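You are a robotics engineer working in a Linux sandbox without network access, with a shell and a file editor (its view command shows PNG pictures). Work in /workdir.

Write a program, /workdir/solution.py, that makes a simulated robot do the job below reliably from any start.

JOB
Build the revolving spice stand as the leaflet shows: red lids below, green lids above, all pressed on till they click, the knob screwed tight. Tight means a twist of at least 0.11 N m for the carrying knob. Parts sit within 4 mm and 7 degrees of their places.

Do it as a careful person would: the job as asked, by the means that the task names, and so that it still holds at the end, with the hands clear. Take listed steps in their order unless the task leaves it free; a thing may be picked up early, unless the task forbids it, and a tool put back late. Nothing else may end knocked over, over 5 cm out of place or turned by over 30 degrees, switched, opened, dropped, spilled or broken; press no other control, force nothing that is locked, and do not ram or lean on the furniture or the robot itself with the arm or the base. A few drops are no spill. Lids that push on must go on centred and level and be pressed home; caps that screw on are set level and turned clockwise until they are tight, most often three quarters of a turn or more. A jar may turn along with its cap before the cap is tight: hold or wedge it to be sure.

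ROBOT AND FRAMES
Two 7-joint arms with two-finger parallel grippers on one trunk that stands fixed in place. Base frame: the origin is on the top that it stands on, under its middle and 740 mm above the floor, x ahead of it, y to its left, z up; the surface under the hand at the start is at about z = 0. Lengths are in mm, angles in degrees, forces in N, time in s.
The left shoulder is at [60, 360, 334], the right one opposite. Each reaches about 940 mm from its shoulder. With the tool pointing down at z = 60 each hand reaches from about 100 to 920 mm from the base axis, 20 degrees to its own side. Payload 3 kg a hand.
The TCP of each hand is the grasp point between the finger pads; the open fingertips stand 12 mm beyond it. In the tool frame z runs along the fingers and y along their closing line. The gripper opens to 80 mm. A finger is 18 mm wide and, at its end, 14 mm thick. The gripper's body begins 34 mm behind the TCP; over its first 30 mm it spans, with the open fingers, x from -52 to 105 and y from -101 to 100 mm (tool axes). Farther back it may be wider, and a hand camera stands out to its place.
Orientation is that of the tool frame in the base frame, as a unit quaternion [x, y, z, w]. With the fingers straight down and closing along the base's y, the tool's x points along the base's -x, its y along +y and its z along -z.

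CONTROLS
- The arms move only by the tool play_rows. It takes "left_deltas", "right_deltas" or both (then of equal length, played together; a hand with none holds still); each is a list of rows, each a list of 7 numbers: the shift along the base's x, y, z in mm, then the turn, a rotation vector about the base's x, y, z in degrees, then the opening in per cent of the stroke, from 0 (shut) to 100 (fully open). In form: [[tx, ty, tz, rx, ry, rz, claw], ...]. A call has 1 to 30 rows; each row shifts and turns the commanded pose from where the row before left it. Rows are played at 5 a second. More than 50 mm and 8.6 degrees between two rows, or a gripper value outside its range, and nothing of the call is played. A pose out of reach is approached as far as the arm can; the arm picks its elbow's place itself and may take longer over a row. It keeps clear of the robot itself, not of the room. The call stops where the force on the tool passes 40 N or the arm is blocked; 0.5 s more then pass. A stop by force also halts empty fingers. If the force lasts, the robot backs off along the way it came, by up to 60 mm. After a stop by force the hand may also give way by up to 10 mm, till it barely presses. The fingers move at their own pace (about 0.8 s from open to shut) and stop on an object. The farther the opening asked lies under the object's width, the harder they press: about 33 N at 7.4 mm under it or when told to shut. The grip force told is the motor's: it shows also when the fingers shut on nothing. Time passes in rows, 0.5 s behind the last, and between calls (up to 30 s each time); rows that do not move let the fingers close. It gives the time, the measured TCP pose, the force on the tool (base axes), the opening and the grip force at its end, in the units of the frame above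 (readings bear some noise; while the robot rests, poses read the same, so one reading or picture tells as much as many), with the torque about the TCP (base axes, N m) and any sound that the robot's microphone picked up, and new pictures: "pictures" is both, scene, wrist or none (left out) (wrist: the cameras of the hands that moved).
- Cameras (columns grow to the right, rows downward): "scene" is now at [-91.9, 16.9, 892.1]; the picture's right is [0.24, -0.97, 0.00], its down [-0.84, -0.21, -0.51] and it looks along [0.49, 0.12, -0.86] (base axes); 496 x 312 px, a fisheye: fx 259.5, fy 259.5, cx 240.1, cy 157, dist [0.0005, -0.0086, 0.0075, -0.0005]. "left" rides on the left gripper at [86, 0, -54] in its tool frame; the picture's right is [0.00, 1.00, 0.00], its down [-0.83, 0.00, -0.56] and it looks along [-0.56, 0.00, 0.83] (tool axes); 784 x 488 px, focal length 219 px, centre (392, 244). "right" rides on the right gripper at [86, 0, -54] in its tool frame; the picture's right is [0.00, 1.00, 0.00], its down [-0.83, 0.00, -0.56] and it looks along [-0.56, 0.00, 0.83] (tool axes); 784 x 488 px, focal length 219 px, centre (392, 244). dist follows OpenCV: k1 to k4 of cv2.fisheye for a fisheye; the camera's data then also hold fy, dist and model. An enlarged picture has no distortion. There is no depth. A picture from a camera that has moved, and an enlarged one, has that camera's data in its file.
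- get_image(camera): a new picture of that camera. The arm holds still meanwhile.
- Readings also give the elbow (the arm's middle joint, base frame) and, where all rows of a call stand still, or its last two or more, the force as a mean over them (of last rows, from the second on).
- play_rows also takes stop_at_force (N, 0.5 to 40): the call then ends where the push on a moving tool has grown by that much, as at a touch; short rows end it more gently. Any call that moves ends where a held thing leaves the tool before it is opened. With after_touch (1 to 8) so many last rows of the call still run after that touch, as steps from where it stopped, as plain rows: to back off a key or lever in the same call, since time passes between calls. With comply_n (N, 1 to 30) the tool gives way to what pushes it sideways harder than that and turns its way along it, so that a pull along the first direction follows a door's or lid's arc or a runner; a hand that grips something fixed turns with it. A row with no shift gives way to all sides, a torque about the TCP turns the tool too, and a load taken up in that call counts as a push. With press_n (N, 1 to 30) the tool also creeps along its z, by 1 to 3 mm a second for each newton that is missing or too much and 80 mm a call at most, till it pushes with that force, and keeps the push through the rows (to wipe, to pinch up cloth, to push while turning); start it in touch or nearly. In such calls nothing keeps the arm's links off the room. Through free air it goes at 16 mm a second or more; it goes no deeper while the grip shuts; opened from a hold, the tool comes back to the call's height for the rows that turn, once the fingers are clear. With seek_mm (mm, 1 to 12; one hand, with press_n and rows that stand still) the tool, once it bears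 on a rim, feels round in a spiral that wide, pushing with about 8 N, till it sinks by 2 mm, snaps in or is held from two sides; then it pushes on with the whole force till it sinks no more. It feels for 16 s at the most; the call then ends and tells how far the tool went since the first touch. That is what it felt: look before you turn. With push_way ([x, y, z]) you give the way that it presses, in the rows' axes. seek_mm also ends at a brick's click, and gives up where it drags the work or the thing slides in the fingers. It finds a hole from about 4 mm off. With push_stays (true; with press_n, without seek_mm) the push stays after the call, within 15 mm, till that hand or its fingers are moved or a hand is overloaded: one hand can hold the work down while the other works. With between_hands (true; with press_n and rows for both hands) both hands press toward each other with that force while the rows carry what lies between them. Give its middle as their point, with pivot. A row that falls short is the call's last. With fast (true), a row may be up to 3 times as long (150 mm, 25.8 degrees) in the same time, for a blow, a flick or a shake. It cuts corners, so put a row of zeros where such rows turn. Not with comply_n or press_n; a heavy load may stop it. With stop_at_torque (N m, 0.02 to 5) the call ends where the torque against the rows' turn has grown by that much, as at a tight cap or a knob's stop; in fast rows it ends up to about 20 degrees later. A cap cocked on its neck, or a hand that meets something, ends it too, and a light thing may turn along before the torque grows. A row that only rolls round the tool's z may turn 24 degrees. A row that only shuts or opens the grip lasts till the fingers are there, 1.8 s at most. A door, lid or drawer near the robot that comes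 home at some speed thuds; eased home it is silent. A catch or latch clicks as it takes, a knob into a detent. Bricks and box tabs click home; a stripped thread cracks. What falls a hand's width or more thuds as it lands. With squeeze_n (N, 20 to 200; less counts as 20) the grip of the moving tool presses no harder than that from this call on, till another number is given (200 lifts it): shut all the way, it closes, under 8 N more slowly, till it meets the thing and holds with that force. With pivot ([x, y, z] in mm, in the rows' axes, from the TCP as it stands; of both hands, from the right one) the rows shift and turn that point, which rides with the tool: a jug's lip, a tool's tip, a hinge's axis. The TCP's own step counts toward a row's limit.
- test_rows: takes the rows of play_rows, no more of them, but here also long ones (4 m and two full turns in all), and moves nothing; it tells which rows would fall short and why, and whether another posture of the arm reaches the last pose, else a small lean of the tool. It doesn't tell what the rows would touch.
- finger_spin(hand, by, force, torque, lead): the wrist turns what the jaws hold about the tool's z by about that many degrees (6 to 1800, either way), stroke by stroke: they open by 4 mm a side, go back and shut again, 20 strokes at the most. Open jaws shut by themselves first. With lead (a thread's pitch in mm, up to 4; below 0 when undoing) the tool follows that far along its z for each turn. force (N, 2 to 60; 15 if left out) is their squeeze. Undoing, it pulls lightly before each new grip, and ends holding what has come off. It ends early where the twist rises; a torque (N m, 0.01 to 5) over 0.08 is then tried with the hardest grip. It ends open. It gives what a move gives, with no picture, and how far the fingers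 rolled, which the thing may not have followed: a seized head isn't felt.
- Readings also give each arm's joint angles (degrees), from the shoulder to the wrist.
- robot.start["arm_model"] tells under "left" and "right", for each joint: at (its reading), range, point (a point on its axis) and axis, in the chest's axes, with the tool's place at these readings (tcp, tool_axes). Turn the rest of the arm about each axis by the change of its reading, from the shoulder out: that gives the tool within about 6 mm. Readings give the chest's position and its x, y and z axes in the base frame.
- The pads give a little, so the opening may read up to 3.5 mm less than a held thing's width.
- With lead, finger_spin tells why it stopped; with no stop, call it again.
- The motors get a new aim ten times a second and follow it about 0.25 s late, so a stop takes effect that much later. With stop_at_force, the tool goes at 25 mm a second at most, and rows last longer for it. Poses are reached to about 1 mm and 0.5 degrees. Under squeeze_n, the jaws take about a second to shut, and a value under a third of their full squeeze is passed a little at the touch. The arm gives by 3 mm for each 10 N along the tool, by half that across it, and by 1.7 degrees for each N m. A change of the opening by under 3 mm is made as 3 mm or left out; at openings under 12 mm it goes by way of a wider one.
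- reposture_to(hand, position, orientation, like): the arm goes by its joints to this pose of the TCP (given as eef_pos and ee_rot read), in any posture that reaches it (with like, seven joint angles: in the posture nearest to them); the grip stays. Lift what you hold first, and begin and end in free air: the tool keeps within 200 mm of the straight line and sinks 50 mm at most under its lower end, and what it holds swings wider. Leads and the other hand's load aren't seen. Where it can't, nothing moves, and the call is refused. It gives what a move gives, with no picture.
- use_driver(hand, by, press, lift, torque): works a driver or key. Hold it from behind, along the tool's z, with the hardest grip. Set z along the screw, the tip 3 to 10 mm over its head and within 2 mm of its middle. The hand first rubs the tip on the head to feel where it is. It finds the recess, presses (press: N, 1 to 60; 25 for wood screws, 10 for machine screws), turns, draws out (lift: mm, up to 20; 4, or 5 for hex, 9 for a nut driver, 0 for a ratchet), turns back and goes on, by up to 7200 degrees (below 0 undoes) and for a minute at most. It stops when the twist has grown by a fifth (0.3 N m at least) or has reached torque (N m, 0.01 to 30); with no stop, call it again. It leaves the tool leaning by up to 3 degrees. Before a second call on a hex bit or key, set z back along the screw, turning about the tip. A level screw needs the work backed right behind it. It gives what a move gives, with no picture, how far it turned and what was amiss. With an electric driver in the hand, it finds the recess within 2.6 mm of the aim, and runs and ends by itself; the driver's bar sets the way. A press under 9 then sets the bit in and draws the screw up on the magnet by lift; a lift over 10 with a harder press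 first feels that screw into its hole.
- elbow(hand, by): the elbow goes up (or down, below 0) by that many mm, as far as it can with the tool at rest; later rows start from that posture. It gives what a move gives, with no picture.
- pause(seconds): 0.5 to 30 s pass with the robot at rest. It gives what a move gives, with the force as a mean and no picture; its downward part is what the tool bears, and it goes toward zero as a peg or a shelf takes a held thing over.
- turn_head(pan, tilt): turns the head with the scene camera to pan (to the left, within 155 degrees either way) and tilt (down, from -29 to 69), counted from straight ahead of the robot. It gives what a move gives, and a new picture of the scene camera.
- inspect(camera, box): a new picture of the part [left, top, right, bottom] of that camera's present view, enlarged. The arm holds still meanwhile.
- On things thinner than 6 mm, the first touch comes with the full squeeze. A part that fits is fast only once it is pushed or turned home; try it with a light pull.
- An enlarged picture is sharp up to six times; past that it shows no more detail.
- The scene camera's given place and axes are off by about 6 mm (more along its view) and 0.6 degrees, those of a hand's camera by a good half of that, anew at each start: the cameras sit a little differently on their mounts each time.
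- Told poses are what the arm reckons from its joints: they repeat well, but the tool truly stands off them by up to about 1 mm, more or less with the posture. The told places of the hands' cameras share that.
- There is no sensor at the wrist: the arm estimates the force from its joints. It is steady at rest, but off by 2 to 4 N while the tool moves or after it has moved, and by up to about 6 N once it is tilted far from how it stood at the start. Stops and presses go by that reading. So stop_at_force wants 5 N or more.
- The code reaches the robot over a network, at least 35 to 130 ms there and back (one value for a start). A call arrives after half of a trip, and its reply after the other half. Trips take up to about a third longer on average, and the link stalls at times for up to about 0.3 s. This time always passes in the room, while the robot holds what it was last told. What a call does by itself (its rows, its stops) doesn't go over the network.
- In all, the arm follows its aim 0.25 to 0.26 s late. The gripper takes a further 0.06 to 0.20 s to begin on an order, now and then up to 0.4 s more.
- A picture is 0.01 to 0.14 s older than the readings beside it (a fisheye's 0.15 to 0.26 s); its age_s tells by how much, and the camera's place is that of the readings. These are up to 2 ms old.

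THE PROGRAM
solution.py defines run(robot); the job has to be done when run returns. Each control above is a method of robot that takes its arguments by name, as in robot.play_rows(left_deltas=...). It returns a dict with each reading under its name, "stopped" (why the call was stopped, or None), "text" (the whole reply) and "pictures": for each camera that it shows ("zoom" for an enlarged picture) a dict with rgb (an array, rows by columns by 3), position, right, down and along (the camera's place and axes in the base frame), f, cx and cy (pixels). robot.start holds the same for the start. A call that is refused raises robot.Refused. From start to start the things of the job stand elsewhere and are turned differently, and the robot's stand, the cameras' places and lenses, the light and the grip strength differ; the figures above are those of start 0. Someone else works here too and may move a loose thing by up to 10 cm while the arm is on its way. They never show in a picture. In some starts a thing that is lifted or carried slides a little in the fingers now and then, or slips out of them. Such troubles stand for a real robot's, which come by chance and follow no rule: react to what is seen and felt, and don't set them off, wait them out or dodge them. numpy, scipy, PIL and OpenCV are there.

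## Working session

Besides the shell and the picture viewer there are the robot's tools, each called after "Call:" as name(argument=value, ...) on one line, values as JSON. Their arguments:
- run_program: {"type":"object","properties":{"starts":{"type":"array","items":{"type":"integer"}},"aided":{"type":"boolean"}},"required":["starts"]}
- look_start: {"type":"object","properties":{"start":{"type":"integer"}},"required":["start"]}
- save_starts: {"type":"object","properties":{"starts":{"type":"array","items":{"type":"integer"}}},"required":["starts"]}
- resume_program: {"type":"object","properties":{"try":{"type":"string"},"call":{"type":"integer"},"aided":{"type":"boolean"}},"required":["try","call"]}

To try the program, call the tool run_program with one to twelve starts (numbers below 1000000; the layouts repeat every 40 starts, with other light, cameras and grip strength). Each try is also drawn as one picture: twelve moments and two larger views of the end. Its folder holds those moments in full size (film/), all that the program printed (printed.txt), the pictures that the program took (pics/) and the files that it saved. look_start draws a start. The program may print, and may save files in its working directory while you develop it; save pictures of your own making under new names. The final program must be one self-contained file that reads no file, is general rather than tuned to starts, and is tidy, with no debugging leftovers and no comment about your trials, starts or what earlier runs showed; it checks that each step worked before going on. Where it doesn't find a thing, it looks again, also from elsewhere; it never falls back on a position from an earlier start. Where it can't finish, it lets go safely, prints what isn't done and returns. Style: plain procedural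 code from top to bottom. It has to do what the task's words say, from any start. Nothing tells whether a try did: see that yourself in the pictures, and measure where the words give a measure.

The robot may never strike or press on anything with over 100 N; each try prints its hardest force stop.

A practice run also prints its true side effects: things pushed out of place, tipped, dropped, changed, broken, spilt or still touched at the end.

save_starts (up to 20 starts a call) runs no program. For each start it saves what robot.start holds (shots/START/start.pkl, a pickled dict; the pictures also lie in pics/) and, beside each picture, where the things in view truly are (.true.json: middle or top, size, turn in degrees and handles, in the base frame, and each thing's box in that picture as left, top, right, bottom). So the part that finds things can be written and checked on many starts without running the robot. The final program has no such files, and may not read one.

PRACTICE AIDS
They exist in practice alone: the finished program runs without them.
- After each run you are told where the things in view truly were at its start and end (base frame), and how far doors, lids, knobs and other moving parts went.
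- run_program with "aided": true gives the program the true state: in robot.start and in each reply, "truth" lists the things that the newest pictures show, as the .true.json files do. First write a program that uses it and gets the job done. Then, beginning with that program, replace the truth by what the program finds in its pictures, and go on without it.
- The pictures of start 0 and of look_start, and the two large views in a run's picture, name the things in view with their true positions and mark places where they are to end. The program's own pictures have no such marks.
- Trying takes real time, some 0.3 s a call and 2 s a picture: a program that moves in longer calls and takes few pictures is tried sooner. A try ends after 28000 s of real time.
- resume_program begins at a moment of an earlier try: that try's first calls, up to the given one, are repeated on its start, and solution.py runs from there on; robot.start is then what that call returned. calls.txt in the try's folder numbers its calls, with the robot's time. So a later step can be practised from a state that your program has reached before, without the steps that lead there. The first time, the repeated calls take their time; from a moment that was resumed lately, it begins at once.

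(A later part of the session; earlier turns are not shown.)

```bash
cd /workdir; ls; ls src dev runs; cat build.sh; wc -l src/*.py
```

```text
build.sh
dev
pics
runs
shots
solution.py
src
start0
tmp
dev:
dbg.py
e1.py
e2.py
e3.py
e4.py
e5.py
f1.py
f2.py
fitdim.py
kin.py
lib0.py
u.py
v1.py
v2.py

runs:
002_start1
003_start1
004_start1
005_start1
006_start1
007_start0
007_start2
008_start0
008_start10
008_start11
008_start13
008_start16
008_start18
008_start5
008_start6
009_start2

src:
00_head.py
05_parts.py
10_geometry.py
20_robot.py
30_room.py
40_vision.py
50_survey.py
80_begin.py
#!/bin/bash
# build.sh [experiment.py [state.pkl]]
cd /workdir
if [ -z "$1" ]; then cat src/*.py > solution.py; exit; fi
cat src/*.py dev/dbg.py > solution.py
if [ -n "$2" ]; then python3 -c "
import sys,base64,zlib
print('BLOB=%r'%base64.b64encode(zlib.compress(open('$2','rb').read())))" >> solution.py; fi
cat $1 >> solution.py
python3 -c "import ast;ast.parse(open('solution.py').read())"
   26 src/00_head.py
   28 src/05_parts.py
   89 src/10_geometry.py
   91 src/20_robot.py
  150 src/30_room.py
  188 src/40_vision.py
  135 src/50_survey.py
   14 src/80_begin.py
  721 total
```

```bash
cd /workdir; cat src/00_head.py src/05_parts.py src/10_geometry.py src/20_robot.py src/30_room.py
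```

```text
"""Builds the revolving spice stand in the order of its leaflet.

Units are mm, degrees and N. A part is a dict with its kind, the middle of its
underside p and its rotation R (z along its axis), both in the base frame.
"""
import cv2
import numpy as np
from scipy import ndimage
from scipy.optimize import least_squares
from scipy.spatial.transform import Rotation

SIDE = {'left': 1, 'right': -1}
OTHER = {'left': 'right', 'right': 'left'}
UP = np.array([0.0, 0.0, 1.0])
STROKE = 80.0
JOINT_RANGE = np.array([[-164, 164], [-99, 99], [-164, 164], [6, 174],
                        [-164, 164], [-33, 179], [-209, 119]], float)
PARKED = np.array([0, -25, 0, 85, 0, 90, -45], float)

state = {}


class Failed(Exception):
    """A step that could not be done."""


# ------------------------------------------------------------------- parts

# Profiles (radius, height) from the middle of the underside to the middle of the top.
LID = [(0, 0), (22.8, 0), (22.8, 16.5), (21.3, 18), (0, 18)]
PROFILE = {
    'foot': [(0, 0), (67.8, 0), (67.8, 9), (66, 11), (0, 11)],
    'rod': [(0, 140), (3.95, 140), (3.95, 162), (3, 163), (0, 163)],
    'carousel': [(0, 0), (81.85, 0), (81.85, 4.2), (0, 4.2)],
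    'jar': [(0, 0), (21.9, 0), (21.9, 54.6), (18.1, 56.5), (18.1, 67.3), (17.5, 68), (0, 68)],
    'red lid': LID,
    'green lid': LID,
    'spacer': [(0, 0), (11.95, 0), (11.95, 70), (0, 70)],
    'knob': [(0, 0), (11, 0), (11, 56), (14, 58), (14, 78), (11, 81), (0, 81)],
}
RADIUS = {kind: max(r for r, _ in profile) for kind, profile in PROFILE.items()}
HEIGHT = {kind: profile[-1][1] for kind, profile in PROFILE.items()} | {'carousel': 30.0}
COUNT = {'foot': 1, 'carousel': 2, 'red lid': 4, 'green lid': 4, 'knob': 1, 'spacer': 1, 'jar': 8}

CUP_CIRCLE, CUP_OUTSIDE, CUP_INSIDE, CUP_RIM, CUP_FLOOR = 54.0, 26.15, 24.65, 16.0, 4.2
HUB, BORE = 12.95, 4.5
BOSS_TOP, ROD_TOP = 21.0, 163.0

# Weights on the logarithms of red, green and blue that make a part brighter than its ground.
TINT = {'foot': (-1, -0.2, 0.7), 'knob': (-1, -0.2, 0.7), 'rod': (0.33, 0.33, 0.33),
        'carousel': (0.2, 0.3, 0.5), 'spacer': (-0.3, 0.3, 0.8), 'jar': (-0.8, 0.1, 1.1),
        'red lid': (1, -0.7, -0.3), 'green lid': (-1, 1, 0)}


# ---------------------------------------------------------------- geometry

def unit(v):
    return v / np.maximum(np.linalg.norm(v, axis=-1, keepdims=True), 1e-9)


def about(axis, angle):
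    """Rotation by an angle about x (0), y (1) or z (2)."""
    c, s = np.cos(np.radians(angle)), np.sin(np.radians(angle))
    i, j = (axis + 1) % 3, (axis + 2) % 3
    R = np.eye(3)
    R[i, i], R[i, j], R[j, i], R[j, j] = c, -s, s, c
    return R


def turn_of(R):
    return Rotation.from_matrix(R).as_rotvec(degrees=True)


def turned(vector):
    return Rotation.from_rotvec(vector, degrees=True).as_matrix()


def level(angle):
    """Level unit vector(s) at these angles from the x axis."""
    a = np.radians(angle)
    return np.stack([np.cos(a), np.sin(a), 0 * a], -1)


def bearing(v):
    return np.degrees(np.arctan2(v[..., 1], v[..., 0]))


def lean(axis):
    """Angle of a unit vector from straight up."""
    return np.degrees(np.arccos(np.clip(axis[2], -1, 1)))


def apart(a, b):
    return float(np.linalg.norm((a - b)[:2]))


def pointing(yaw, tilt=0.0):
    """Tool rotation, fingers down. The camera looks toward yaw; a tilt raises it."""
    return about(2, yaw) @ about(1, 180 + tilt)


# -------------------------------------------------------------- kinematics

def shoulder(hand):
    return np.array([60.0, 360.0 * SIDE[hand], 334.0])


def forward(hand, q):
    """Tool position and rotation, elbow and wrist at these joint readings."""
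    s = -SIDE[hand]
    R = about(2, s * q[0]) @ about(1, q[1]) @ about(2, s * q[2])
    elbow = shoulder(hand) + R @ [82.5, 0, 316]
    R = R @ about(1, q[3])
    wrist = elbow + R @ [-82.5, 0, 384]
    R = R @ about(2, s * q[4]) @ about(1, q[5])
    return wrist + R @ [-88, 0, 207], R @ about(2, s * q[6]), elbow, wrist


def posture(hand, p, R):
    """Joints that reach a pose with the elbow upright and room to spare, or None."""
    s = -SIDE[hand]
    q7 = np.arange(-195.0, 106.0)
    x6 = level(-s * q7) @ R.T
    y6 = np.cross(R[:, 2], x6)
    span = p - 207 * R[:, 2] + 88 * x6 - shoulder(hand)
    length = np.linalg.norm(span, axis=1)
    upper, fore = np.hypot(316, 82.5), np.hypot(384, 82.5)
    at_elbow = np.clip((upper ** 2 + fore ** 2 - length ** 2) / (2 * upper * fore), -1, 1)
    at_shoulder = np.clip((upper ** 2 + length ** 2 - fore ** 2) / (2 * upper * length), -1, 1)
    q1 = bearing(span)
    q2 = np.arccos(span[:, 2] / length) - np.arccos(at_shoulder) - np.arctan2(82.5, 316)
    q4 = np.pi - np.arccos(at_elbow) + np.arctan2(82.5, 316) + np.arctan2(82.5, 384)
    forearm = level(q1) * np.sin(q2 + q4)[:, None] + UP * np.cos(q2 + q4)[:, None]
    y4 = level(q1 + 90)
    q5 = np.arctan2((np.cross(y4, y6) * forearm).sum(1), (y4 * y6).sum(1))
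    q6 = np.arctan2(-(forearm * x6).sum(1), forearm @ R[:, 2])
    q = np.stack([s * q1, *np.degrees([q2, 0 * q2, q4, s * q5, q6]), q7], 1)
    good = ((q > JOINT_RANGE[:, 0] + 3) & (q < JOINT_RANGE[:, 1] - 3)).all(1)
    good &= (length < upper + fore - 15) & (abs(q[:, 0]) < 125) & (abs(q[:, 4]) < 110)
    miss = np.where(good, abs((forearm * y6).sum(1)), 1)
    return q[miss.argmin()] if miss.min() < 0.012 else None


# ------------------------------------------------------------- robot calls

def call(control, **arguments):
    reply = getattr(state['robot'], control)(**arguments)
    state['now'].update(reply)
    return reply


def pose(hand):
    now = state['now']
    return (np.array(now[hand + '_eef_pos'], float),
            Rotation.from_quat(now[hand + '_ee_rot']).as_matrix())


def joints(hand):
    return np.array(state['now'][hand + '_joint angles'], float)


def opening(hand):
    return state['now'][hand + '_opening']


def between(a, b, step=45.0, turn=8.0):
    """Poses on the straight way from pose a to pose b."""
    shift, spin = b[0] - a[0], turn_of(b[1] @ a[1].T)
    n = int(np.ceil(max(np.linalg.norm(shift) / step, np.linalg.norm(spin) / turn, 1)))
    return [(a[0] + shift * i / n, turned(spin * i / n) @ a[1]) for i in range(1, n + 1)]


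def rows_for(hand, poses):
    claw = 100 * state['gap'][hand] / STROKE
    return [[*(b[0] - a[0]).tolist(), *turn_of(b[1] @ a[1].T).tolist(), claw]
            for a, b in zip([state['aim'][hand]] + poses, poses)]


def in_reach(hand, poses):
    stride = int(np.ceil(len(poses) / 30))
    rows = rows_for(hand, poses[::-1][::stride][::-1])
    return 'fall short' not in call('test_rows', **{hand + '_deltas': rows})['text']


def play(hand, poses, may_stop=False, **options):
    """Moves through the poses and gives the last reply."""
    for i in range(0, len(poses), 30):
        batch = poses[i:i + 30]
        reply = call('play_rows', **{hand + '_deltas': rows_for(hand, batch)}, **options)
        strayed = np.linalg.norm(pose(hand)[0] - batch[-1][0]) > 6
        state['aim'][hand] = pose(hand) if reply['stopped'] or strayed or 'press_n' in options else batch[-1]
        if not may_stop and (reply['stopped'] or strayed):
            raise Failed(f"the {hand} hand stopped short: {reply['stopped']}")
        if reply['stopped']:
            break
    return reply


def glide(hand, p, R=None, step=45.0, **options):
    aim = state['aim'][hand]
    return play(hand, between(aim, (p, aim[1] if R is None else R), step), **options)


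def rise(hand, by, step=45.0, **options):
    return glide(hand, state['aim'][hand][0] + by * UP, step=step, **options)


def jaws(hand, gap, **options):
    state['gap'][hand] = float(np.clip(gap, 0, STROKE))
    return play(hand, [state['aim'][hand]], **options)


def reposture(hand, p, R, q):
    """Goes by the joints to a pose close by, which also sets the elbow upright."""
    try:
        reply = call('reposture_to', hand=hand, position=p.tolist(), like=q.tolist(),
                     orientation=Rotation.from_matrix(R).as_quat().tolist())
    except state['robot'].Refused:
        return
    state['aim'][hand] = pose(hand) if reply['stopped'] else (p, R)
    if reply['stopped']:
        raise Failed(f"the {hand} hand stopped short: {reply['stopped']}")


def settle(hand, point, goal, within=0.3):
    """Trims the arm until a point of the tool frame stands on the plumb line of goal."""
    for _ in range(5):
        p, R = pose(hand)
        miss = (goal - p - R @ point) * [1, 1, 0]
        if np.linalg.norm(miss) < within:
            break
        glide(hand, state['aim'][hand][0] + 0.8 * miss)


# ---------------------------------------------------------- keeping clear

# The hand as rounded boxes in the tool frame: middle, half sizes, corner radius about z.
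HAND = np.array([[0, 0, -49, 20, 103, 15, 8], [0, 0, -82, 27, 104, 18, 15],
                 [-41, 0, -64, 11, 18, 22, 0], [95, 0, -66, 21, 17, 21, 0],
                 [54, 0, -84, 26, 9, 12, 0], [0, 0, -180, 44, 44, 80, 44],
                 [0, -62, -140, 30, 30, 24, 22], [0, 75, -118, 12, 32, 14, 8]], float)
CORNERS = np.array([[x, y, z] for x in (-1, 1) for y in (-1, 1) for z in (-1, 1)], float)


def column(radius, low, high, x=0.0, y=0.0):
    """Points on the side and the ends of an upright cylinder."""
    def ring(r, z):
        return level(np.linspace(0, 360, int(0.8 * r) + 4, endpoint=False)) * r + [x, y, z]
    side = [ring(radius, z) for z in np.linspace(low, high, int((high - low) / 11) + 2)]
    ends = [ring(r, z) for r in np.arange(0, radius - 4, 10) for z in (low, high)]
    return np.concatenate(side + ends)


def cup_places():
    return CUP_CIRCLE * level(np.arange(4) * 90.0)


def points_of(part):
    kind = part['kind']
    if kind == 'foot':
        pieces = [column(68, 0, 11), column(4, 0, ROD_TOP)]
    elif kind == 'carousel':
        pieces = [column(82, 0, CUP_FLOOR), column(HUB, 0, 30)]
        pieces += [column(CUP_OUTSIDE, CUP_FLOOR, CUP_RIM, x, y) for x, y, _ in cup_places()]
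    elif kind == 'jar':
        pieces = [column(22, 0, 55), column(18, 55, 68)]
    else:
        pieces = [column(RADIUS[kind], 0, HEIGHT[kind])]
    return part['p'] + np.concatenate(pieces) @ part['R'].T


def obstacles(without=()):
    """Points on everything that stands on the table, the robot's own feet included."""
    parts = [part for part in state['loose'] + state['built'] if not any(part is w for w in without)]
    own = [column(72, 0, 400, 60, y) for y in (360, -360)] + [column(48, 0, 500, -5, 0)]
    return np.concatenate([state['furniture']] + own + [points_of(part) for part in parts])


def box_gap(points, boxes):
    """Least distance from the points to rounded boxes, below zero inside one."""
    least = 99.0
    for box in boxes:
        d = abs(points - box[:3]) - box[3:6]
        d = d[d.max(1) < 45]
        if len(d):
            flat = d[:, :2] + box[6]
            side = np.linalg.norm(np.maximum(flat, 0), axis=1) + np.minimum(flat.max(1), 0) - box[6]
            d = np.stack([side, d[:, 2]], 1)
            least = min(least, (np.linalg.norm(np.maximum(d, 0), axis=1) + np.minimum(d.max(1), 0)).min())
    return least


def wall_gap(points):
    back, right, left = state['walls']
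    return min(back - points[:, 0].max(), points[:, 1].min() - right, left - points[:, 1].max())


def hand_gap(p, R, gap, cloud, load=None):
    """Clearance of the hand, opened by gap, and of its load."""
    cloud = cloud[(abs(cloud - p)[:, :2] < 300).all(1)]
    fingers = [[0, s * (gap / 2 + y), z, 10, wide, 11.5, 3]
               for s in (1, -1) for y, z, wide in ((7.5, 0.5, 7.5), (15, -22.5, 13.5))]
    corners = p + (HAND[:, None, :3] + HAND[:, None, 3:6] * CORNERS).reshape(-1, 3) @ R.T
    least = min(box_gap((cloud - p) @ R, np.vstack([HAND, fingers])), wall_gap(corners), corners[:, 2].min())
    if load is not None:
        r, half = RADIUS[load['kind']], HEIGHT[load['kind']] / 2
        inside = ((cloud - p) @ R - load['p']) @ load['R']
        least = min(least, box_gap(inside, np.array([[0, 0, half, r, r, half, r]])))
    return least


def arm_gap(hand, q, cloud):
    """Clearance of the wrist and forearm."""
    p, R, elbow, wrist = forward(hand, q)
    axle = np.cross(R[:, 2], unit(p - 207 * R[:, 2] - wrist))
    balls = [(wrist, 70), (wrist + 65 * axle, 58), (wrist - 65 * axle, 58)]
    balls += [(wrist + f * (elbow - wrist), 72) for f in (0.25, 0.5)]
    cloud = cloud[(cloud[:, 2] > min(c[2] for c, _ in balls) - 120) & (abs(cloud[:, 1] - shoulder(hand)[1]) + abs(cloud[:, 0] - 60) > 110)]
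    return min(min(np.linalg.norm(cloud - c, axis=1).min(initial=200), wall_gap(c[None]), c[2]) - r for c, r in balls)


def sweep(hand, q0, q1):
    """Joint sets on the way from q0 to q1, a row apart."""
    for n in range(max(1, int(abs(q1 - q0).max() / 12)), 200):
        way = [q0 + (q1 - q0) * i / n for i in range(n + 1)]
        poses = [forward(hand, q) for q in way]
        if all(np.linalg.norm(a[0] - b[0]) < 44 and np.trace(a[1] @ b[1].T) > 1 + 2 * np.cos(np.radians(7.2))
               for a, b in zip(poses, poses[1:])):
            break
    return way[1:]


def raised(hand, p, R, height):
    """A posture over p at that height, drawn in or out where the arm needs it."""
    outward = unit((p - shoulder(hand)) * [1, 1, 0])
    for shift in (0, 30, -30, 60, -60, 100, -100):
        q = posture(hand, np.array([p[0], p[1], max(p[2], height)]) + shift * outward, R)
        if q is not None:
            return q
    return None


def route(hand, p, R, q):
    """The lowest way to a pose that stays clear of everything, or None."""
    cloud, load = obstacles(), state['load'][hand]
    here, q0 = state['aim'][hand], joints(hand)
    gap = max(opening(hand), state['gap'][hand])

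    def room(q):
        return min(hand_gap(*forward(hand, q)[:2], gap, cloud, load), arm_gap(hand, q, cloud))

    wanted = min(20, room(q0) - 2, room(q) - 2)
    for height in (0, 150, 210, 270, 330, 400, 480):
        stops = [raised(hand, *end, height) for end in (here, (p, R)) if end[0][2] < height - 10]
        stops = [q0] + [s for s in stops if s is not None] + [q]
        way = [step for a, b in zip(stops, stops[1:]) for step in sweep(hand, a, b)]
        if all(room(step) >= wanted for step in way[:-1]):
            poses = [forward(hand, step)[:2] for step in way[:-1]]
            return [c for a, b in zip([here] + poses, poses + [(p, R)]) for c in between(a, b, 49, 8.4)]
    return None


def travel(hand, p, R, then=(), q=None):
    """Goes round all obstacles to a pose, if the poses in then can follow. Tells whether it did."""
    q = posture(hand, p, R) if q is None else q
    way = None if q is None else route(hand, p, R, q)
    if way is None or not in_reach(hand, way + list(then)):
        return False
    play(hand, way)
    if abs(joints(hand) - q).max() > 8:
        reposture(hand, p, R, q)
    return True


def park(hand):
    """Folds an arm up, out of the other one's way."""
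    if abs(joints(hand) - PARKED)[[1, 3, 5]].max() < 8:
        return
    p, R = forward(hand, PARKED)[:2]
    if not travel(hand, p, R, q=PARKED):
        rise(hand, max(0, 330 - pose(hand)[0][2]), may_stop=True)
        reposture(hand, p, R, PARKED)
```

```bash
cd /workdir; cat src/40_vision.py src/50_survey.py src/80_begin.py; cat dev/dbg.py dev/e5.py dev/u.py
```

```text
# ------------------------------------------------------------------ seeing

MOUNT = np.array([86.0, 0.0, -54.0])
MOUNT_AXES = np.array([[0, -0.827, -0.562], [1, 0, 0], [0, -0.562, 0.827]])
ON_TABLE = (30, 30, 0.3, 0.02, 0.02, 30)
IN_HAND = (4, 0.7, 5, 0.5, 4, 2)
UNBOUND = (30, 30, 10, 2, 2, 30)


def corrected(hand, picture):
    """A picture with its camera's place put right and its colours as logarithms."""
    axes = np.stack([picture[k] for k in ('right', 'down', 'along')], 1)
    fix = state['camera fix'][hand]
    return {'eye': picture['position'] + axes @ fix[:3], 'axes': axes @ turned(fix[3:]),
            'f': picture['f'], 'middle': np.array([picture['cx'], picture['cy']]) - 0.5,
            'log': np.log(picture['rgb'].astype(np.float32) + 8)}


def project(picture, points):
    d = (points - picture['eye']) @ picture['axes']
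    return picture['middle'] + picture['f'] * d[..., :2] / np.maximum(d[..., 2:], 1)


def sample(image, pixels):
    """Image values at the pixels; not a number outside it."""
    pixels = pixels.astype(np.float32)
    return cv2.remap(image, pixels[..., 0], pixels[..., 1], cv2.INTER_LINEAR, borderValue=(np.nan,) * 4)


def look(hand, points, margin):
    """An enlarged picture of these points and what lies within margin of them."""
    p, R = pose(hand)
    fix = state['camera fix'][hand]
    axes = R @ MOUNT_AXES
    wide = {'eye': p + R @ MOUNT + axes @ fix[:3], 'axes': axes, 'f': state['focal'][hand],
            'middle': np.array([392.0, 244.0])}
    pixels = project(wide, (points[::3, None] + margin * 0.7 * CORNERS).reshape(-1, 3))
    low = np.clip(pixels.min(0), 0, [740, 450])
    high = np.clip(pixels.max(0), low + [40, 30], [784, 488])
    box = [int(v) for v in (*low, *high)]
    return corrected(hand, call('inspect', camera=hand, box=box)['pictures']['zoom'])


def circle(radius, middle, angles, sign=1):
    """Edge points with their tangents; the brighter side lies inside for sign 1."""
    return np.hstack([radius * level(angles) + middle, sign * level(angles + 90)])


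def edges(kind, eye):
    """Points and tangents of the edges that a part shows to an eye in its own frame."""
    profile = np.array(PROFILE[kind], float)
    run = unit(np.diff(profile, axis=0))
    toward = bearing(eye)
    facing = profile[:-1, 0] * run[:, 1] + run[:, 0] * (eye[2] - profile[:-1, 1])
    seen = np.degrees(np.arccos(np.clip(facing / np.maximum(run[:, 1] * np.hypot(*eye[:2]), 1e-6), -1, 1)))
    spacing = np.clip(RADIUS[kind] / 20, 0.3, 2)
    found = []
    for j, (r, z) in enumerate(profile[:-1]):
        if run[j, 1] > 0.99 and 0 < seen[j] < 180:
            z_along = np.arange(z + 1, profile[j + 1, 1] - 0.5, spacing * 1.5)[:, None]
            for s in (1, -1):
                found.append(np.hstack([r * level(toward + s * seen[j]) + UP * z_along, s * UP + 0 * z_along]))
        convex = j and run[j - 1, 0] * run[j, 1] > run[j - 1, 1] * run[j, 0]
        if convex and not (kind == 'rod' and j == 1):
            angles = np.arange(-180, 180, np.degrees(spacing / r))
            below, above = abs(angles) < seen[j - 1], abs(angles) < seen[j]
            if kind == 'spacer' and j == 2:
                below = below & False
            found.append(circle(r, z * UP, toward + angles[above & ~below]))
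            found.append(circle(r, z * UP, toward + angles[below & ~above], -1))
    if kind in ('carousel', 'spacer'):
        found.append(circle(BORE, HEIGHT[kind] * UP, np.arange(0, 360, 12.0), -1))
    if kind == 'carousel':
        found.append(circle(HUB, 30 * UP, np.arange(0, 360, 6.0)))
        for place in cup_places() + CUP_RIM * UP:
            found.append(circle(CUP_OUTSIDE, place, np.arange(0, 360, 6.0)))
            found.append(circle(CUP_INSIDE, place, np.arange(3, 360, 6.0), -1))
    return np.concatenate(found)


def outline(picture, kind, p, R):
    """A part's edge points, their pixels, and the image directions toward the darker side."""
    found = edges(kind, (picture['eye'] - p) @ R)
    points = p + found[:, :3] @ R.T
    pixels = project(picture, points)
    along = unit(project(picture, points + 0.1 * found[:, 3:] @ R.T) - pixels)
    return points, pixels, np.stack([-along[:, 1], along[:, 0]], 1)


def slopes(picture, kind, blur):
    """How steeply the part's tint changes across and down the picture, as the height of a step."""
    tint = cv2.GaussianBlur(picture['log'] @ np.float32(TINT[kind]), (0, 0), blur)
    return np.dstack(np.gradient(tint)[::-1]) * np.float32(2.5 * blur)


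def step_at(slope, kind, pixels, normals):
    fall = -np.nan_to_num((sample(slope, pixels) * normals).sum(-1))
    return abs(fall) if kind == 'rod' else fall


def fit(picture, part, freedom, search, turns=(0,), frame=np.eye(3)):
    """Fits a part's edges to a picture. Gives the part as seen, with the share of edges that match.

    freedom tells how far it may be shifted and turned along the axes of frame;
    it is first sought within search of its place, turned upright by each of turns.
    """
    kind = part['kind']
    scale = picture['f'] / np.linalg.norm(part['p'] + part['R'][:, 2] * HEIGHT[kind] * 0.8 - picture['eye'])
    pitch = np.clip(search / 10, 0.4, 1.0)
    slope = slopes(picture, kind, max(1.0, 0.6 * pitch * scale))
    line = np.arange(-search, search + 0.01, pitch)
    across = np.argsort(freedom[:3], kind='stable')[1:]
    shifts = np.stack(np.meshgrid(line, line), -1).reshape(-1, 2) @ frame[:, across].T
    best = -np.inf
    for turn in turns:
        R_try = about(2, turn) @ part['R']
        points, _, normals = outline(picture, kind, part['p'], R_try)
        some = slice(None, None, len(points) // 150 + 1)
        steps = step_at(slope, kind, project(picture, points[some] + shifts[:, None]), normals[some])
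        score = np.tanh(steps / 0.12).mean(1)
        if score.max() > best:
            best, p, R = score.max(), part['p'] + shifts[score.argmax()], R_try

    slope = slopes(picture, kind, max(1.0, 0.2 * scale))
    p0, R0 = p, R
    for reach in (2.0, 1.5, 1.0, 0.7, 0.7):
        points, pixels, normals = outline(picture, kind, p, R)
        offsets = np.linspace(-1, 1, 25) * max(reach * scale, 2.0)
        steps = step_at(slope, kind, pixels[:, None] + normals[:, None] * offsets[:, None], normals[:, None])
        peak = (steps * np.exp(-np.linspace(-1, 1, 25) ** 2))[:, 1:-1].argmax(1) + 1
        before, top, after = (steps[np.arange(len(peak)), peak + i] for i in (-1, 0, 1))
        between_samples = np.clip(0.5 * (after - before) / np.maximum(2 * top - before - after, 1e-6), -1, 1)
        miss = (offsets[peak] + between_samples * (offsets[1] - offsets[0])) / scale
        strength = np.clip(top / 0.06 - 0.3, 0, 1) * (top >= np.maximum(before, after) * 0.98)
        pull = np.stack([((project(picture, points + 0.1 * e) - pixels) * normals).sum(1) for e in np.eye(3)], 1)
        pull /= 0.1 * scale
        J = np.hstack([pull @ frame, np.radians(np.cross(points - p, pull) @ frame)])
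        done = np.concatenate([(p - p0) @ frame, turn_of(R @ R0.T) @ frame])
        prior, move = np.diag(1 / np.square(freedom)), np.zeros(6)
        for _ in range(4):
            weight = strength / (1 + ((miss - J @ move) / (0.25 * reach)) ** 2) * 2000 / len(miss)
            move = np.linalg.solve(J.T @ (J * weight[:, None]) + prior, J.T @ (weight * miss) - prior @ done)
        p, R = p + frame @ move[:3], turned(frame @ move[3:]) @ R
    inside = ~np.isnan(sample(slope, pixels[None])[0, :, 0])
    match = (strength * (abs(miss - J @ move) < max(0.4, 0.8 / scale))).sum() / max(inside.sum(), 0.6 * len(miss))
    return {**part, 'p': p, 'R': R, 'match': match}


def inspect_part(hand, part, freedom=ON_TABLE, search=10.0, turns=(0,), frame=np.eye(3)):
    outside = column(RADIUS[part['kind']], PROFILE[part['kind']][0][1], PROFILE[part['kind']][-1][1] + 12 * (part['kind'] == 'carousel'))
    picture = look(hand, part['p'] + outside @ part['R'].T, search + 3)
    return {**fit(picture, part, freedom, search, turns, frame), 'picture': picture}


def calibrate(hand):
    """Finds how the camera really sits on the hand, from several views of one carousel."""
    carousel = min((part for part in state['loose'] if part['kind'] == 'carousel'),
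                   key=lambda part: abs(apart(part['p'], shoulder(hand)) - 480) + part['p'][0] / 2)
    marks = np.vstack([cup_places() + CUP_RIM * UP, 30 * UP])
    heading = bearing(carousel['p'] - shoulder(hand))
    views = []
    for yaw, side in ((70, 60), (0, -70), (-70, 60), (-140, -60), (-35, 0), (35, 0)):
        R = pointing(heading + SIDE[hand] * yaw)
        for height in (170, 230, 300):
            p = carousel['p'] + R @ [20, side, -height] - [30, 0, 0]
            if len(views) < 4 and hand_gap(p, R, STROKE, obstacles()) > 15 and travel(hand, p, R):
                seen = inspect_part(hand, carousel, UNBOUND, 14, (-3, 0, 3) if views else np.arange(0, 90, 3))
                if seen['match'] > 0.4:
                    carousel['R'] = about(2, bearing(seen['R'][:, 0]))
                    eye, axes = seen['picture']['eye'], seen['picture']['axes']
                    views.append((eye, axes, (seen['p'] + marks @ seen['R'].T - eye) @ axes))
                break

    def misses(x):
        true = [x[6], x[7], 0] + marks @ about(2, x[8]).T
        apart_from_true = [eye + (x[:3] + local @ turned(x[3:6]).T) @ axes.T - true for eye, axes, local in views]
        return np.concatenate([np.ravel(apart_from_true), x[:3] * 0.15, x[3:6] * 1.5])

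    if len(views) < 3:
        raise Failed(f'the {hand} camera did not see a carousel well enough')
    result = least_squares(misses, [0, 0, 0, 0, 0, 0, *carousel['p'][:2], bearing(carousel['R'][:, 0])])
    if abs(result.fun[:-6]).max() > 2:
        raise Failed(f'the views of the {hand} camera do not agree')
    state['camera fix'][hand] = state['camera fix'][hand] + result.x[:6]
    carousel.update(p=np.array([*result.x[6:8], 0]), R=about(2, result.x[8]))
    return result


# ------------------------------------------------------ surveying the table

CELL = 3.0
GRID = np.stack(np.meshgrid(np.arange(0, 900, CELL), np.arange(-801, 801, CELL), [0.0], indexing='ij'), -1)[:, :, 0]
VIEWPOINTS = ((330, 440, 30), (590, 440, 12), (600, 260, 12), (600, 70, 12), (310, 90, 30))


def shades(picture):
    """Redness, lightness and blueness against the table's; not a number where the hand is in view."""
    log = cv2.GaussianBlur(picture['log'], (0, 0), 0.7)
    v, u = np.indices(log.shape[:2])
    u = abs(u - 392)
    log[(v > 395) | ((v > 285) & (u > 55 + 0.3 * (v - 285)) & (u < 135 + 1.1 * (v - 285)))] = np.nan
    table = GRID[50:190:3, 90:445:3]
    log = log - np.nanmedian(sample(log, project(picture, table)), axis=(0, 1))
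    return np.dstack([log[..., 0] - log[..., 1], log.mean(2), log[..., 2] - log[..., 0]])


def top_views(pictures, height):
    """What each picture shows over every cell at one height, steepest view first."""
    views, slants = [], []
    for picture in pictures:
        view = sample(picture['shades'], project(picture, GRID + height * UP))
        slant = np.linalg.norm((GRID - picture['eye'])[..., :2], axis=2) / picture['eye'][2]
        view[slant > 1.3] = np.nan
        views.append(view)
        slants.append(np.where(np.isnan(view[..., 0]), 9, slant))
    return np.take_along_axis(np.array(views), np.argsort(slants, axis=0)[:5, ..., None], 0)


def agreed(evidence):
    """The lower median of the views, where there are any."""
    count = (~np.isnan(evidence)).sum(0, keepdims=True)
    return np.nan_to_num(np.take_along_axis(np.sort(evidence, 0), np.maximum(count - 1, 0) // 2, 0)[0])


def ramp(value, zero, one):
    return np.clip((value - zero) / (one - zero), 0, 1)


def disc_mean(image, outer, inner=-1.0):
    n = int(outer / CELL) + 1
    r = CELL * np.hypot(*np.mgrid[-n:n + 1, -n:n + 1])
    kernel = ((r <= outer) & (r > inner)).astype(np.float32)
    return cv2.filter2D(image.astype(np.float32), -1, kernel / kernel.sum())


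def near(p, radius):
    return np.hypot(GRID[..., 0] - p[0], GRID[..., 1] - p[1]) < radius


def lying(yaw, kind):
    """Rotation of a part that lies on its side with its top toward yaw."""
    return about(2, yaw) @ about(1, 88 if kind == 'knob' else 90)


def read_table(pictures):
    """Finds the loose parts, the walls, and the furniture that stands behind the parts."""
    for picture in pictures:
        picture['shades'] = shades(picture)
    low, middle, high = (top_views(pictures, z) for z in (8, 32, 69))
    red, light, blue = np.moveaxis(low, -1, 0)
    odd = np.maximum(ramp(red, 0.06, 0.14), np.maximum(ramp(blue, 0.05, 0.15), ramp(-red, 0.06, 0.14)))
    bare = ndimage.binary_opening(ndimage.median_filter(np.nan_to_num(odd, nan=1).min(0), 3) < 0.5, iterations=2)
    labels = ndimage.label(bare)[0]
    bare = labels == np.bincount(labels[bare]).argmax()
    sides = GRID[0, bare[50:170].mean(0) > 0.5, 1]
    back = GRID[bare.sum(1) > 25, 0, 0].max()
    walls = back, sides.min(), sides.max() + 40
    free = (GRID[..., 0] < back) & (GRID[..., 1] > sides.min() + 15) & (GRID[..., 1] < sides.max() - 10)
    free &= ~(near((45, 360), 100) | near((45, -360), 100) | near((0, 0), 65))

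    dark = agreed(ramp(blue, 0.12, 0.24) * ramp(-light, 0.05, 0.3))
    signs = {
        'foot': (agreed(ramp(blue, 0.12, 0.24) * ramp(-light, -0.2, 0.1)), 64),
        'carousel': (agreed(ramp(blue, 0.04, 0.12) * ramp(light, 0.0, 0.25)), 78),
        'red lid': (agreed(ramp(red, 0.25, 0.5)), 20),
        'green lid': (agreed(ramp(-red, 0.15, 0.35)), 20),
        'knob': (dark, 13),
        'spacer': (agreed(ramp(high[..., 1], 0.3, 0.7) * ramp(high[..., 2], 0.03, 0.1)), 11),
        'jar': (agreed(ramp(middle[..., 2], 0.03, 0.16) * ramp(middle[..., 1], -0.4, -0.15)), 20),
    }
    parts = []
    for kind, (sign, radius) in signs.items():
        crowded = disc_mean(~bare, radius + 22, radius + 12)
        score = disc_mean(sign, radius) - 0.4 * disc_mean(sign, radius + 14, radius + 7) - np.maximum(crowded - 0.4, 0)
        for _ in range(COUNT[kind] - sum(part['kind'] == kind for part in state['built'] if kind != 'foot')):
            cell = np.unravel_index(np.where(free, score, 0).argmax(), score.shape)
            if not free[cell] or score[cell] < 0.25:
                break
            part = {'kind': kind, 'p': GRID[cell].copy(), 'R': np.eye(3), 'score': score[cell]}
            taken = near(part['p'], RADIUS[kind] + 20)
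            if kind == 'foot' and len(state['built']) > 1:
                taken = near(part['p'], 100)
            if kind == 'knob':
                labels = ndimage.label((sign > 0.4) & near(part['p'], 80) & free)[0]
                blob = labels == labels[cell]
                spread, axes = np.linalg.eigh(np.cov(GRID[blob][:, :2].T))
                if spread[1] > 3 * spread[0]:
                    part['R'] = lying(bearing(axes[:, 1]), kind)
                    part['p'] = GRID[blob].mean(0) + 12.5 * UP - part['R'][:, 2] * HEIGHT[kind] / 2
                taken = ndimage.binary_dilation(blob, iterations=6)
            free &= ~taken
            parts.append(part)

    blocked = ndimage.binary_opening(~bare & free & (GRID[..., 0] > 520), np.ones((15, 15)))
    heights = np.zeros(blocked.shape)
    labels, count = ndimage.label(blocked)
    for i in range(1, count + 1):
        piece = labels == i
        if (agreed(red)[piece] > 0.1).mean() > 0.4:
            heights[piece] = 125
        else:
            front = np.percentile(GRID[piece, 0], 0.5)
            heights[piece] = np.clip(20 + 3 * (GRID[piece, 0] - front), 0, 290)
    heights = ndimage.maximum_filter(heights, 3)[::3, ::3]
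    solid = heights[..., None] > np.arange(0, 300, 12)
    i, j, k = np.nonzero(solid & ~ndimage.binary_erosion(solid, border_value=1))
    return parts, walls, GRID[3 * i, 3 * j] + 12 * (k[:, None] + 0.5) * UP


def survey():
    """Looks the whole table over from above with both hands."""
    pictures = []
    offset = 25 * level(120.0 * state['surveys']) * (state['surveys'] > 0)
    state['surveys'] += 1
    for hand in SIDE:
        park(OTHER[hand])
        for x, y, tilt in VIEWPOINTS:
            if travel(hand, np.array([x, y * SIDE[hand], 370.0]) + offset, pointing(0, tilt)):
                pictures.append(corrected(hand, call('get_image', camera=hand)['pictures'][hand]))
    parts, state['walls'], state['furniture'] = read_table(pictures)
    state['loose'] = parts


# --------------------------------------------------------------- the whole

def begin(robot):
    state.update(robot=robot, now=dict(robot.start), loose=[], built=[], surveys=0,
                 furniture=np.zeros((0, 3)), walls=(900, -700, 800))
    state['aim'] = {hand: pose(hand) for hand in SIDE}
    state['gap'] = {hand: STROKE for hand in SIDE}
    state['load'] = {hand: None for hand in SIDE}
    state['focal'] = {hand: robot.start['pictures'][hand]['f'] for hand in SIDE}
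    state['camera fix'] = {hand: np.zeros(6) for hand in SIDE}
    for hand in SIDE:
        glide(hand, pose(hand)[0] * [1, 1, 0] + [-30, 0, 370])


# ---- development only
import pickle as _pk, time as _tm, os as _os
np.set_printoptions(linewidth=220,suppress=True,precision=2)
_n={'call':0,'fit':0}
def log(*a):
    with open('trace.txt','a') as f: print('[%d t=%.0f]'%(_n['call'],state['now'].get('t',0) if 'now' in state else 0),*a,file=f)
_call=call
def call(control,**k):
    _n['call']+=1
    try: r=_call(control,**k)
    except Exception as e:
        log('REFUSED',control,e); raise
    extra=[l for l in r['text'].split('\n') if not l.startswith(('left_','right_','chest','head','t:','every row','left joints','right joints')) and 'times; it has' not in l and l.strip()]
    opts={a:b for a,b in k.items() if not a.endswith('deltas') and a not in('like','orientation','position','box','camera','hand')}
    h=k.get('hand') or ('left' if 'left_deltas' in k else 'right')
    if control not in('inspect','get_image') and (extra or opts or r.get('stopped')):
        log(control,h,opts,'p',r.get(h+'_eef_pos'),'F',r.get(h+'_ft_force'),'T',r.get(h+'_ft_torque'),'open',r.get(h+'_opening'),'|',' / '.join(extra)[:420])
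    return r
_fit=fit
def fit(picture,part,freedom,search,turns=(0,),frame=np.eye(3)):
    s=_fit(picture,part,freedom,search,turns,frame); _n['fit']+=1
    im=np.clip((np.exp(picture['log'])-8),0,255); im=np.clip(im*(130/im.mean()),0,255).astype(np.uint8)[...,::-1].copy()
    for u,v in outline(picture,part['kind'],s['p'],s['R'])[1][::2]:
        if abs(u)<3000 and abs(v)<3000: cv2.circle(im,(int(u*16),int(v*16)),16,(255,0,255),-1,cv2.LINE_AA,4)
    im=im[::-1,::-1].copy(); cv2.putText(im,'%d %s %.2f'%(_n['fit'],part['kind'],s['match']),(5,25),0,.8,(0,255,255),2)
    cv2.imwrite('fit_%03d.jpg'%_n['fit'],im,[1,85])
    _pk.dump(({**picture,'log':None,'rgb':cv2.imencode('.png',np.rint(np.exp(picture['log'])-8).astype(np.uint8))[1]},{k:v for k,v in part.items() if k in('kind','p','R')},freedom,search,turns,frame),open('fit_%03d.pkl'%_n['fit'],'wb'))
    log('fit',_n['fit'],part['kind'],'match %.2f'%s['match'],'p',s['p'],'moved',(s['p']-part['p'])@frame,'turn',turn_of(s['R']@part['R'].T)@frame)
    return s
_read=read_table
def read_table(pictures,*a):
    _pk.dump(([{**p,'log':None,'rgb':cv2.imencode('.png',np.rint(np.exp(p['log'])-8).astype(np.uint8))[1]} for p in pictures],[{k:v for k,v in b.items() if k in('kind','p','R')} for b in state['built']]),open('survey_%d.pkl'%state['surveys'],'wb'))
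    r=_read(pictures,*a)
    log('survey',len(pictures),'walls',np.array(r[1]),'; '.join('%s %d %d%s %.2f'%(p['kind'],*p['p'][:2],'L' if p['R'][2,2]<.7 else '',p['score']) for p in r[0]))
    return r
def save_state(name):
    keep={k:v for k,v in state.items() if k not in('robot','now')}
    for p in keep['loose']+keep['built']+[l for l in keep['load'].values() if l]: p.pop('picture',None)
    _pk.dump((keep,_n),open(name+'.pkl','wb')); log('SAVED',name)
def load_state(robot,blob):
    import base64,zlib
    keep,n=_pk.loads(zlib.decompress(base64.b64decode(blob))); state.update(keep,robot=robot,now=dict(robot.start)); _n.update(n)
def run(robot):
    begin(robot); survey()
    for hand in ('right','left'):
        park(OTHER[hand]); r=calibrate(hand); log('cal',hand,r.x,'max',abs(r.fun[:-6]).max())
    save_state('calibrated')
    foot=[p for p in state['loose'] if p['kind']=='foot'][0]; knob=[p for p in state['loose'] if p['kind']=='knob'][0]
    hand='left'
    for p,R in ((foot['p']+[-130,0,200],pointing(0,-10)),(foot['p']+[0,110,150],pointing(-90,-25)),(foot['p']+[0,0,200],pointing(-60))):
        if travel(hand,p,R):
            s=inspect_part(hand,foot); inspect_part(hand,{**s,'kind':'rod'},ON_TABLE,2)
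    for y in (-100,-40,30):
        if travel(hand,(knob['p']+knob['R'][:,2]*40)*[1,1,0]+[0,0,110],pointing(y)): inspect_part(hand,knob,ON_TABLE,10,(-5,0,5))
import pickle, numpy as np, cv2, sys, glob
from PIL import Image
def load(run):
    d=glob.glob('/workdir/runs/%03d_*'%run)[0] if isinstance(run,int) else run
    return pickle.load(open(d+'/log.pkl','rb'))
def proj(pic,P):
    d=np.asarray(P,float)-pic['position']; z=d@pic['along']
    return np.stack([pic['cx']+pic['f']*(d@pic['right'])/z,pic['cy']+pic['f']*(d@pic['down'])/z],-1)
def ray(pic,u,v):
    u=np.asarray(u,float)[...,None];v=np.asarray(v,float)[...,None]
    return pic['along']+pic['right']*(u-pic['cx'])/pic['f']+pic['down']*(v-pic['cy'])/pic['f']
def hit(pic,u,v,z):
    d=ray(pic,u,v); return pic['position']+d*((z-pic['position'][2])/d[...,2:3])
def sheet(ims,cols,path,scale=1,gain=1):
    h=max(i.shape[0] for i in ims); w=max(i.shape[1] for i in ims)
    rows=-(-len(ims)//cols); o=np.zeros((rows*h,cols*w,3),np.uint8)
    for k,i in enumerate(ims): o[k//cols*h:k//cols*h+i.shape[0],k%cols*w:k%cols*w+i.shape[1]]=np.clip(i*float(gain),0,255)
    if scale!=1: o=cv2.resize(o,None,fx=scale,fy=scale,interpolation=cv2.INTER_AREA)
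    Image.fromarray(o).save('/workdir/tmp/'+path)
def rectify(pic,o,ax,ay,w,h,s):
    X,Y=np.meshgrid(np.arange(w),np.arange(h))
    P=np.asarray(o,float)+np.asarray(ax,float)*(X[...,None]*s)+np.asarray(ay,float)*(Y[...,None]*s)
    uv=proj(pic,P).astype(np.float32)
    return cv2.remap(pic['rgb'],uv[...,0]-.5,uv[...,1]-.5,cv2.INTER_LINEAR)
```

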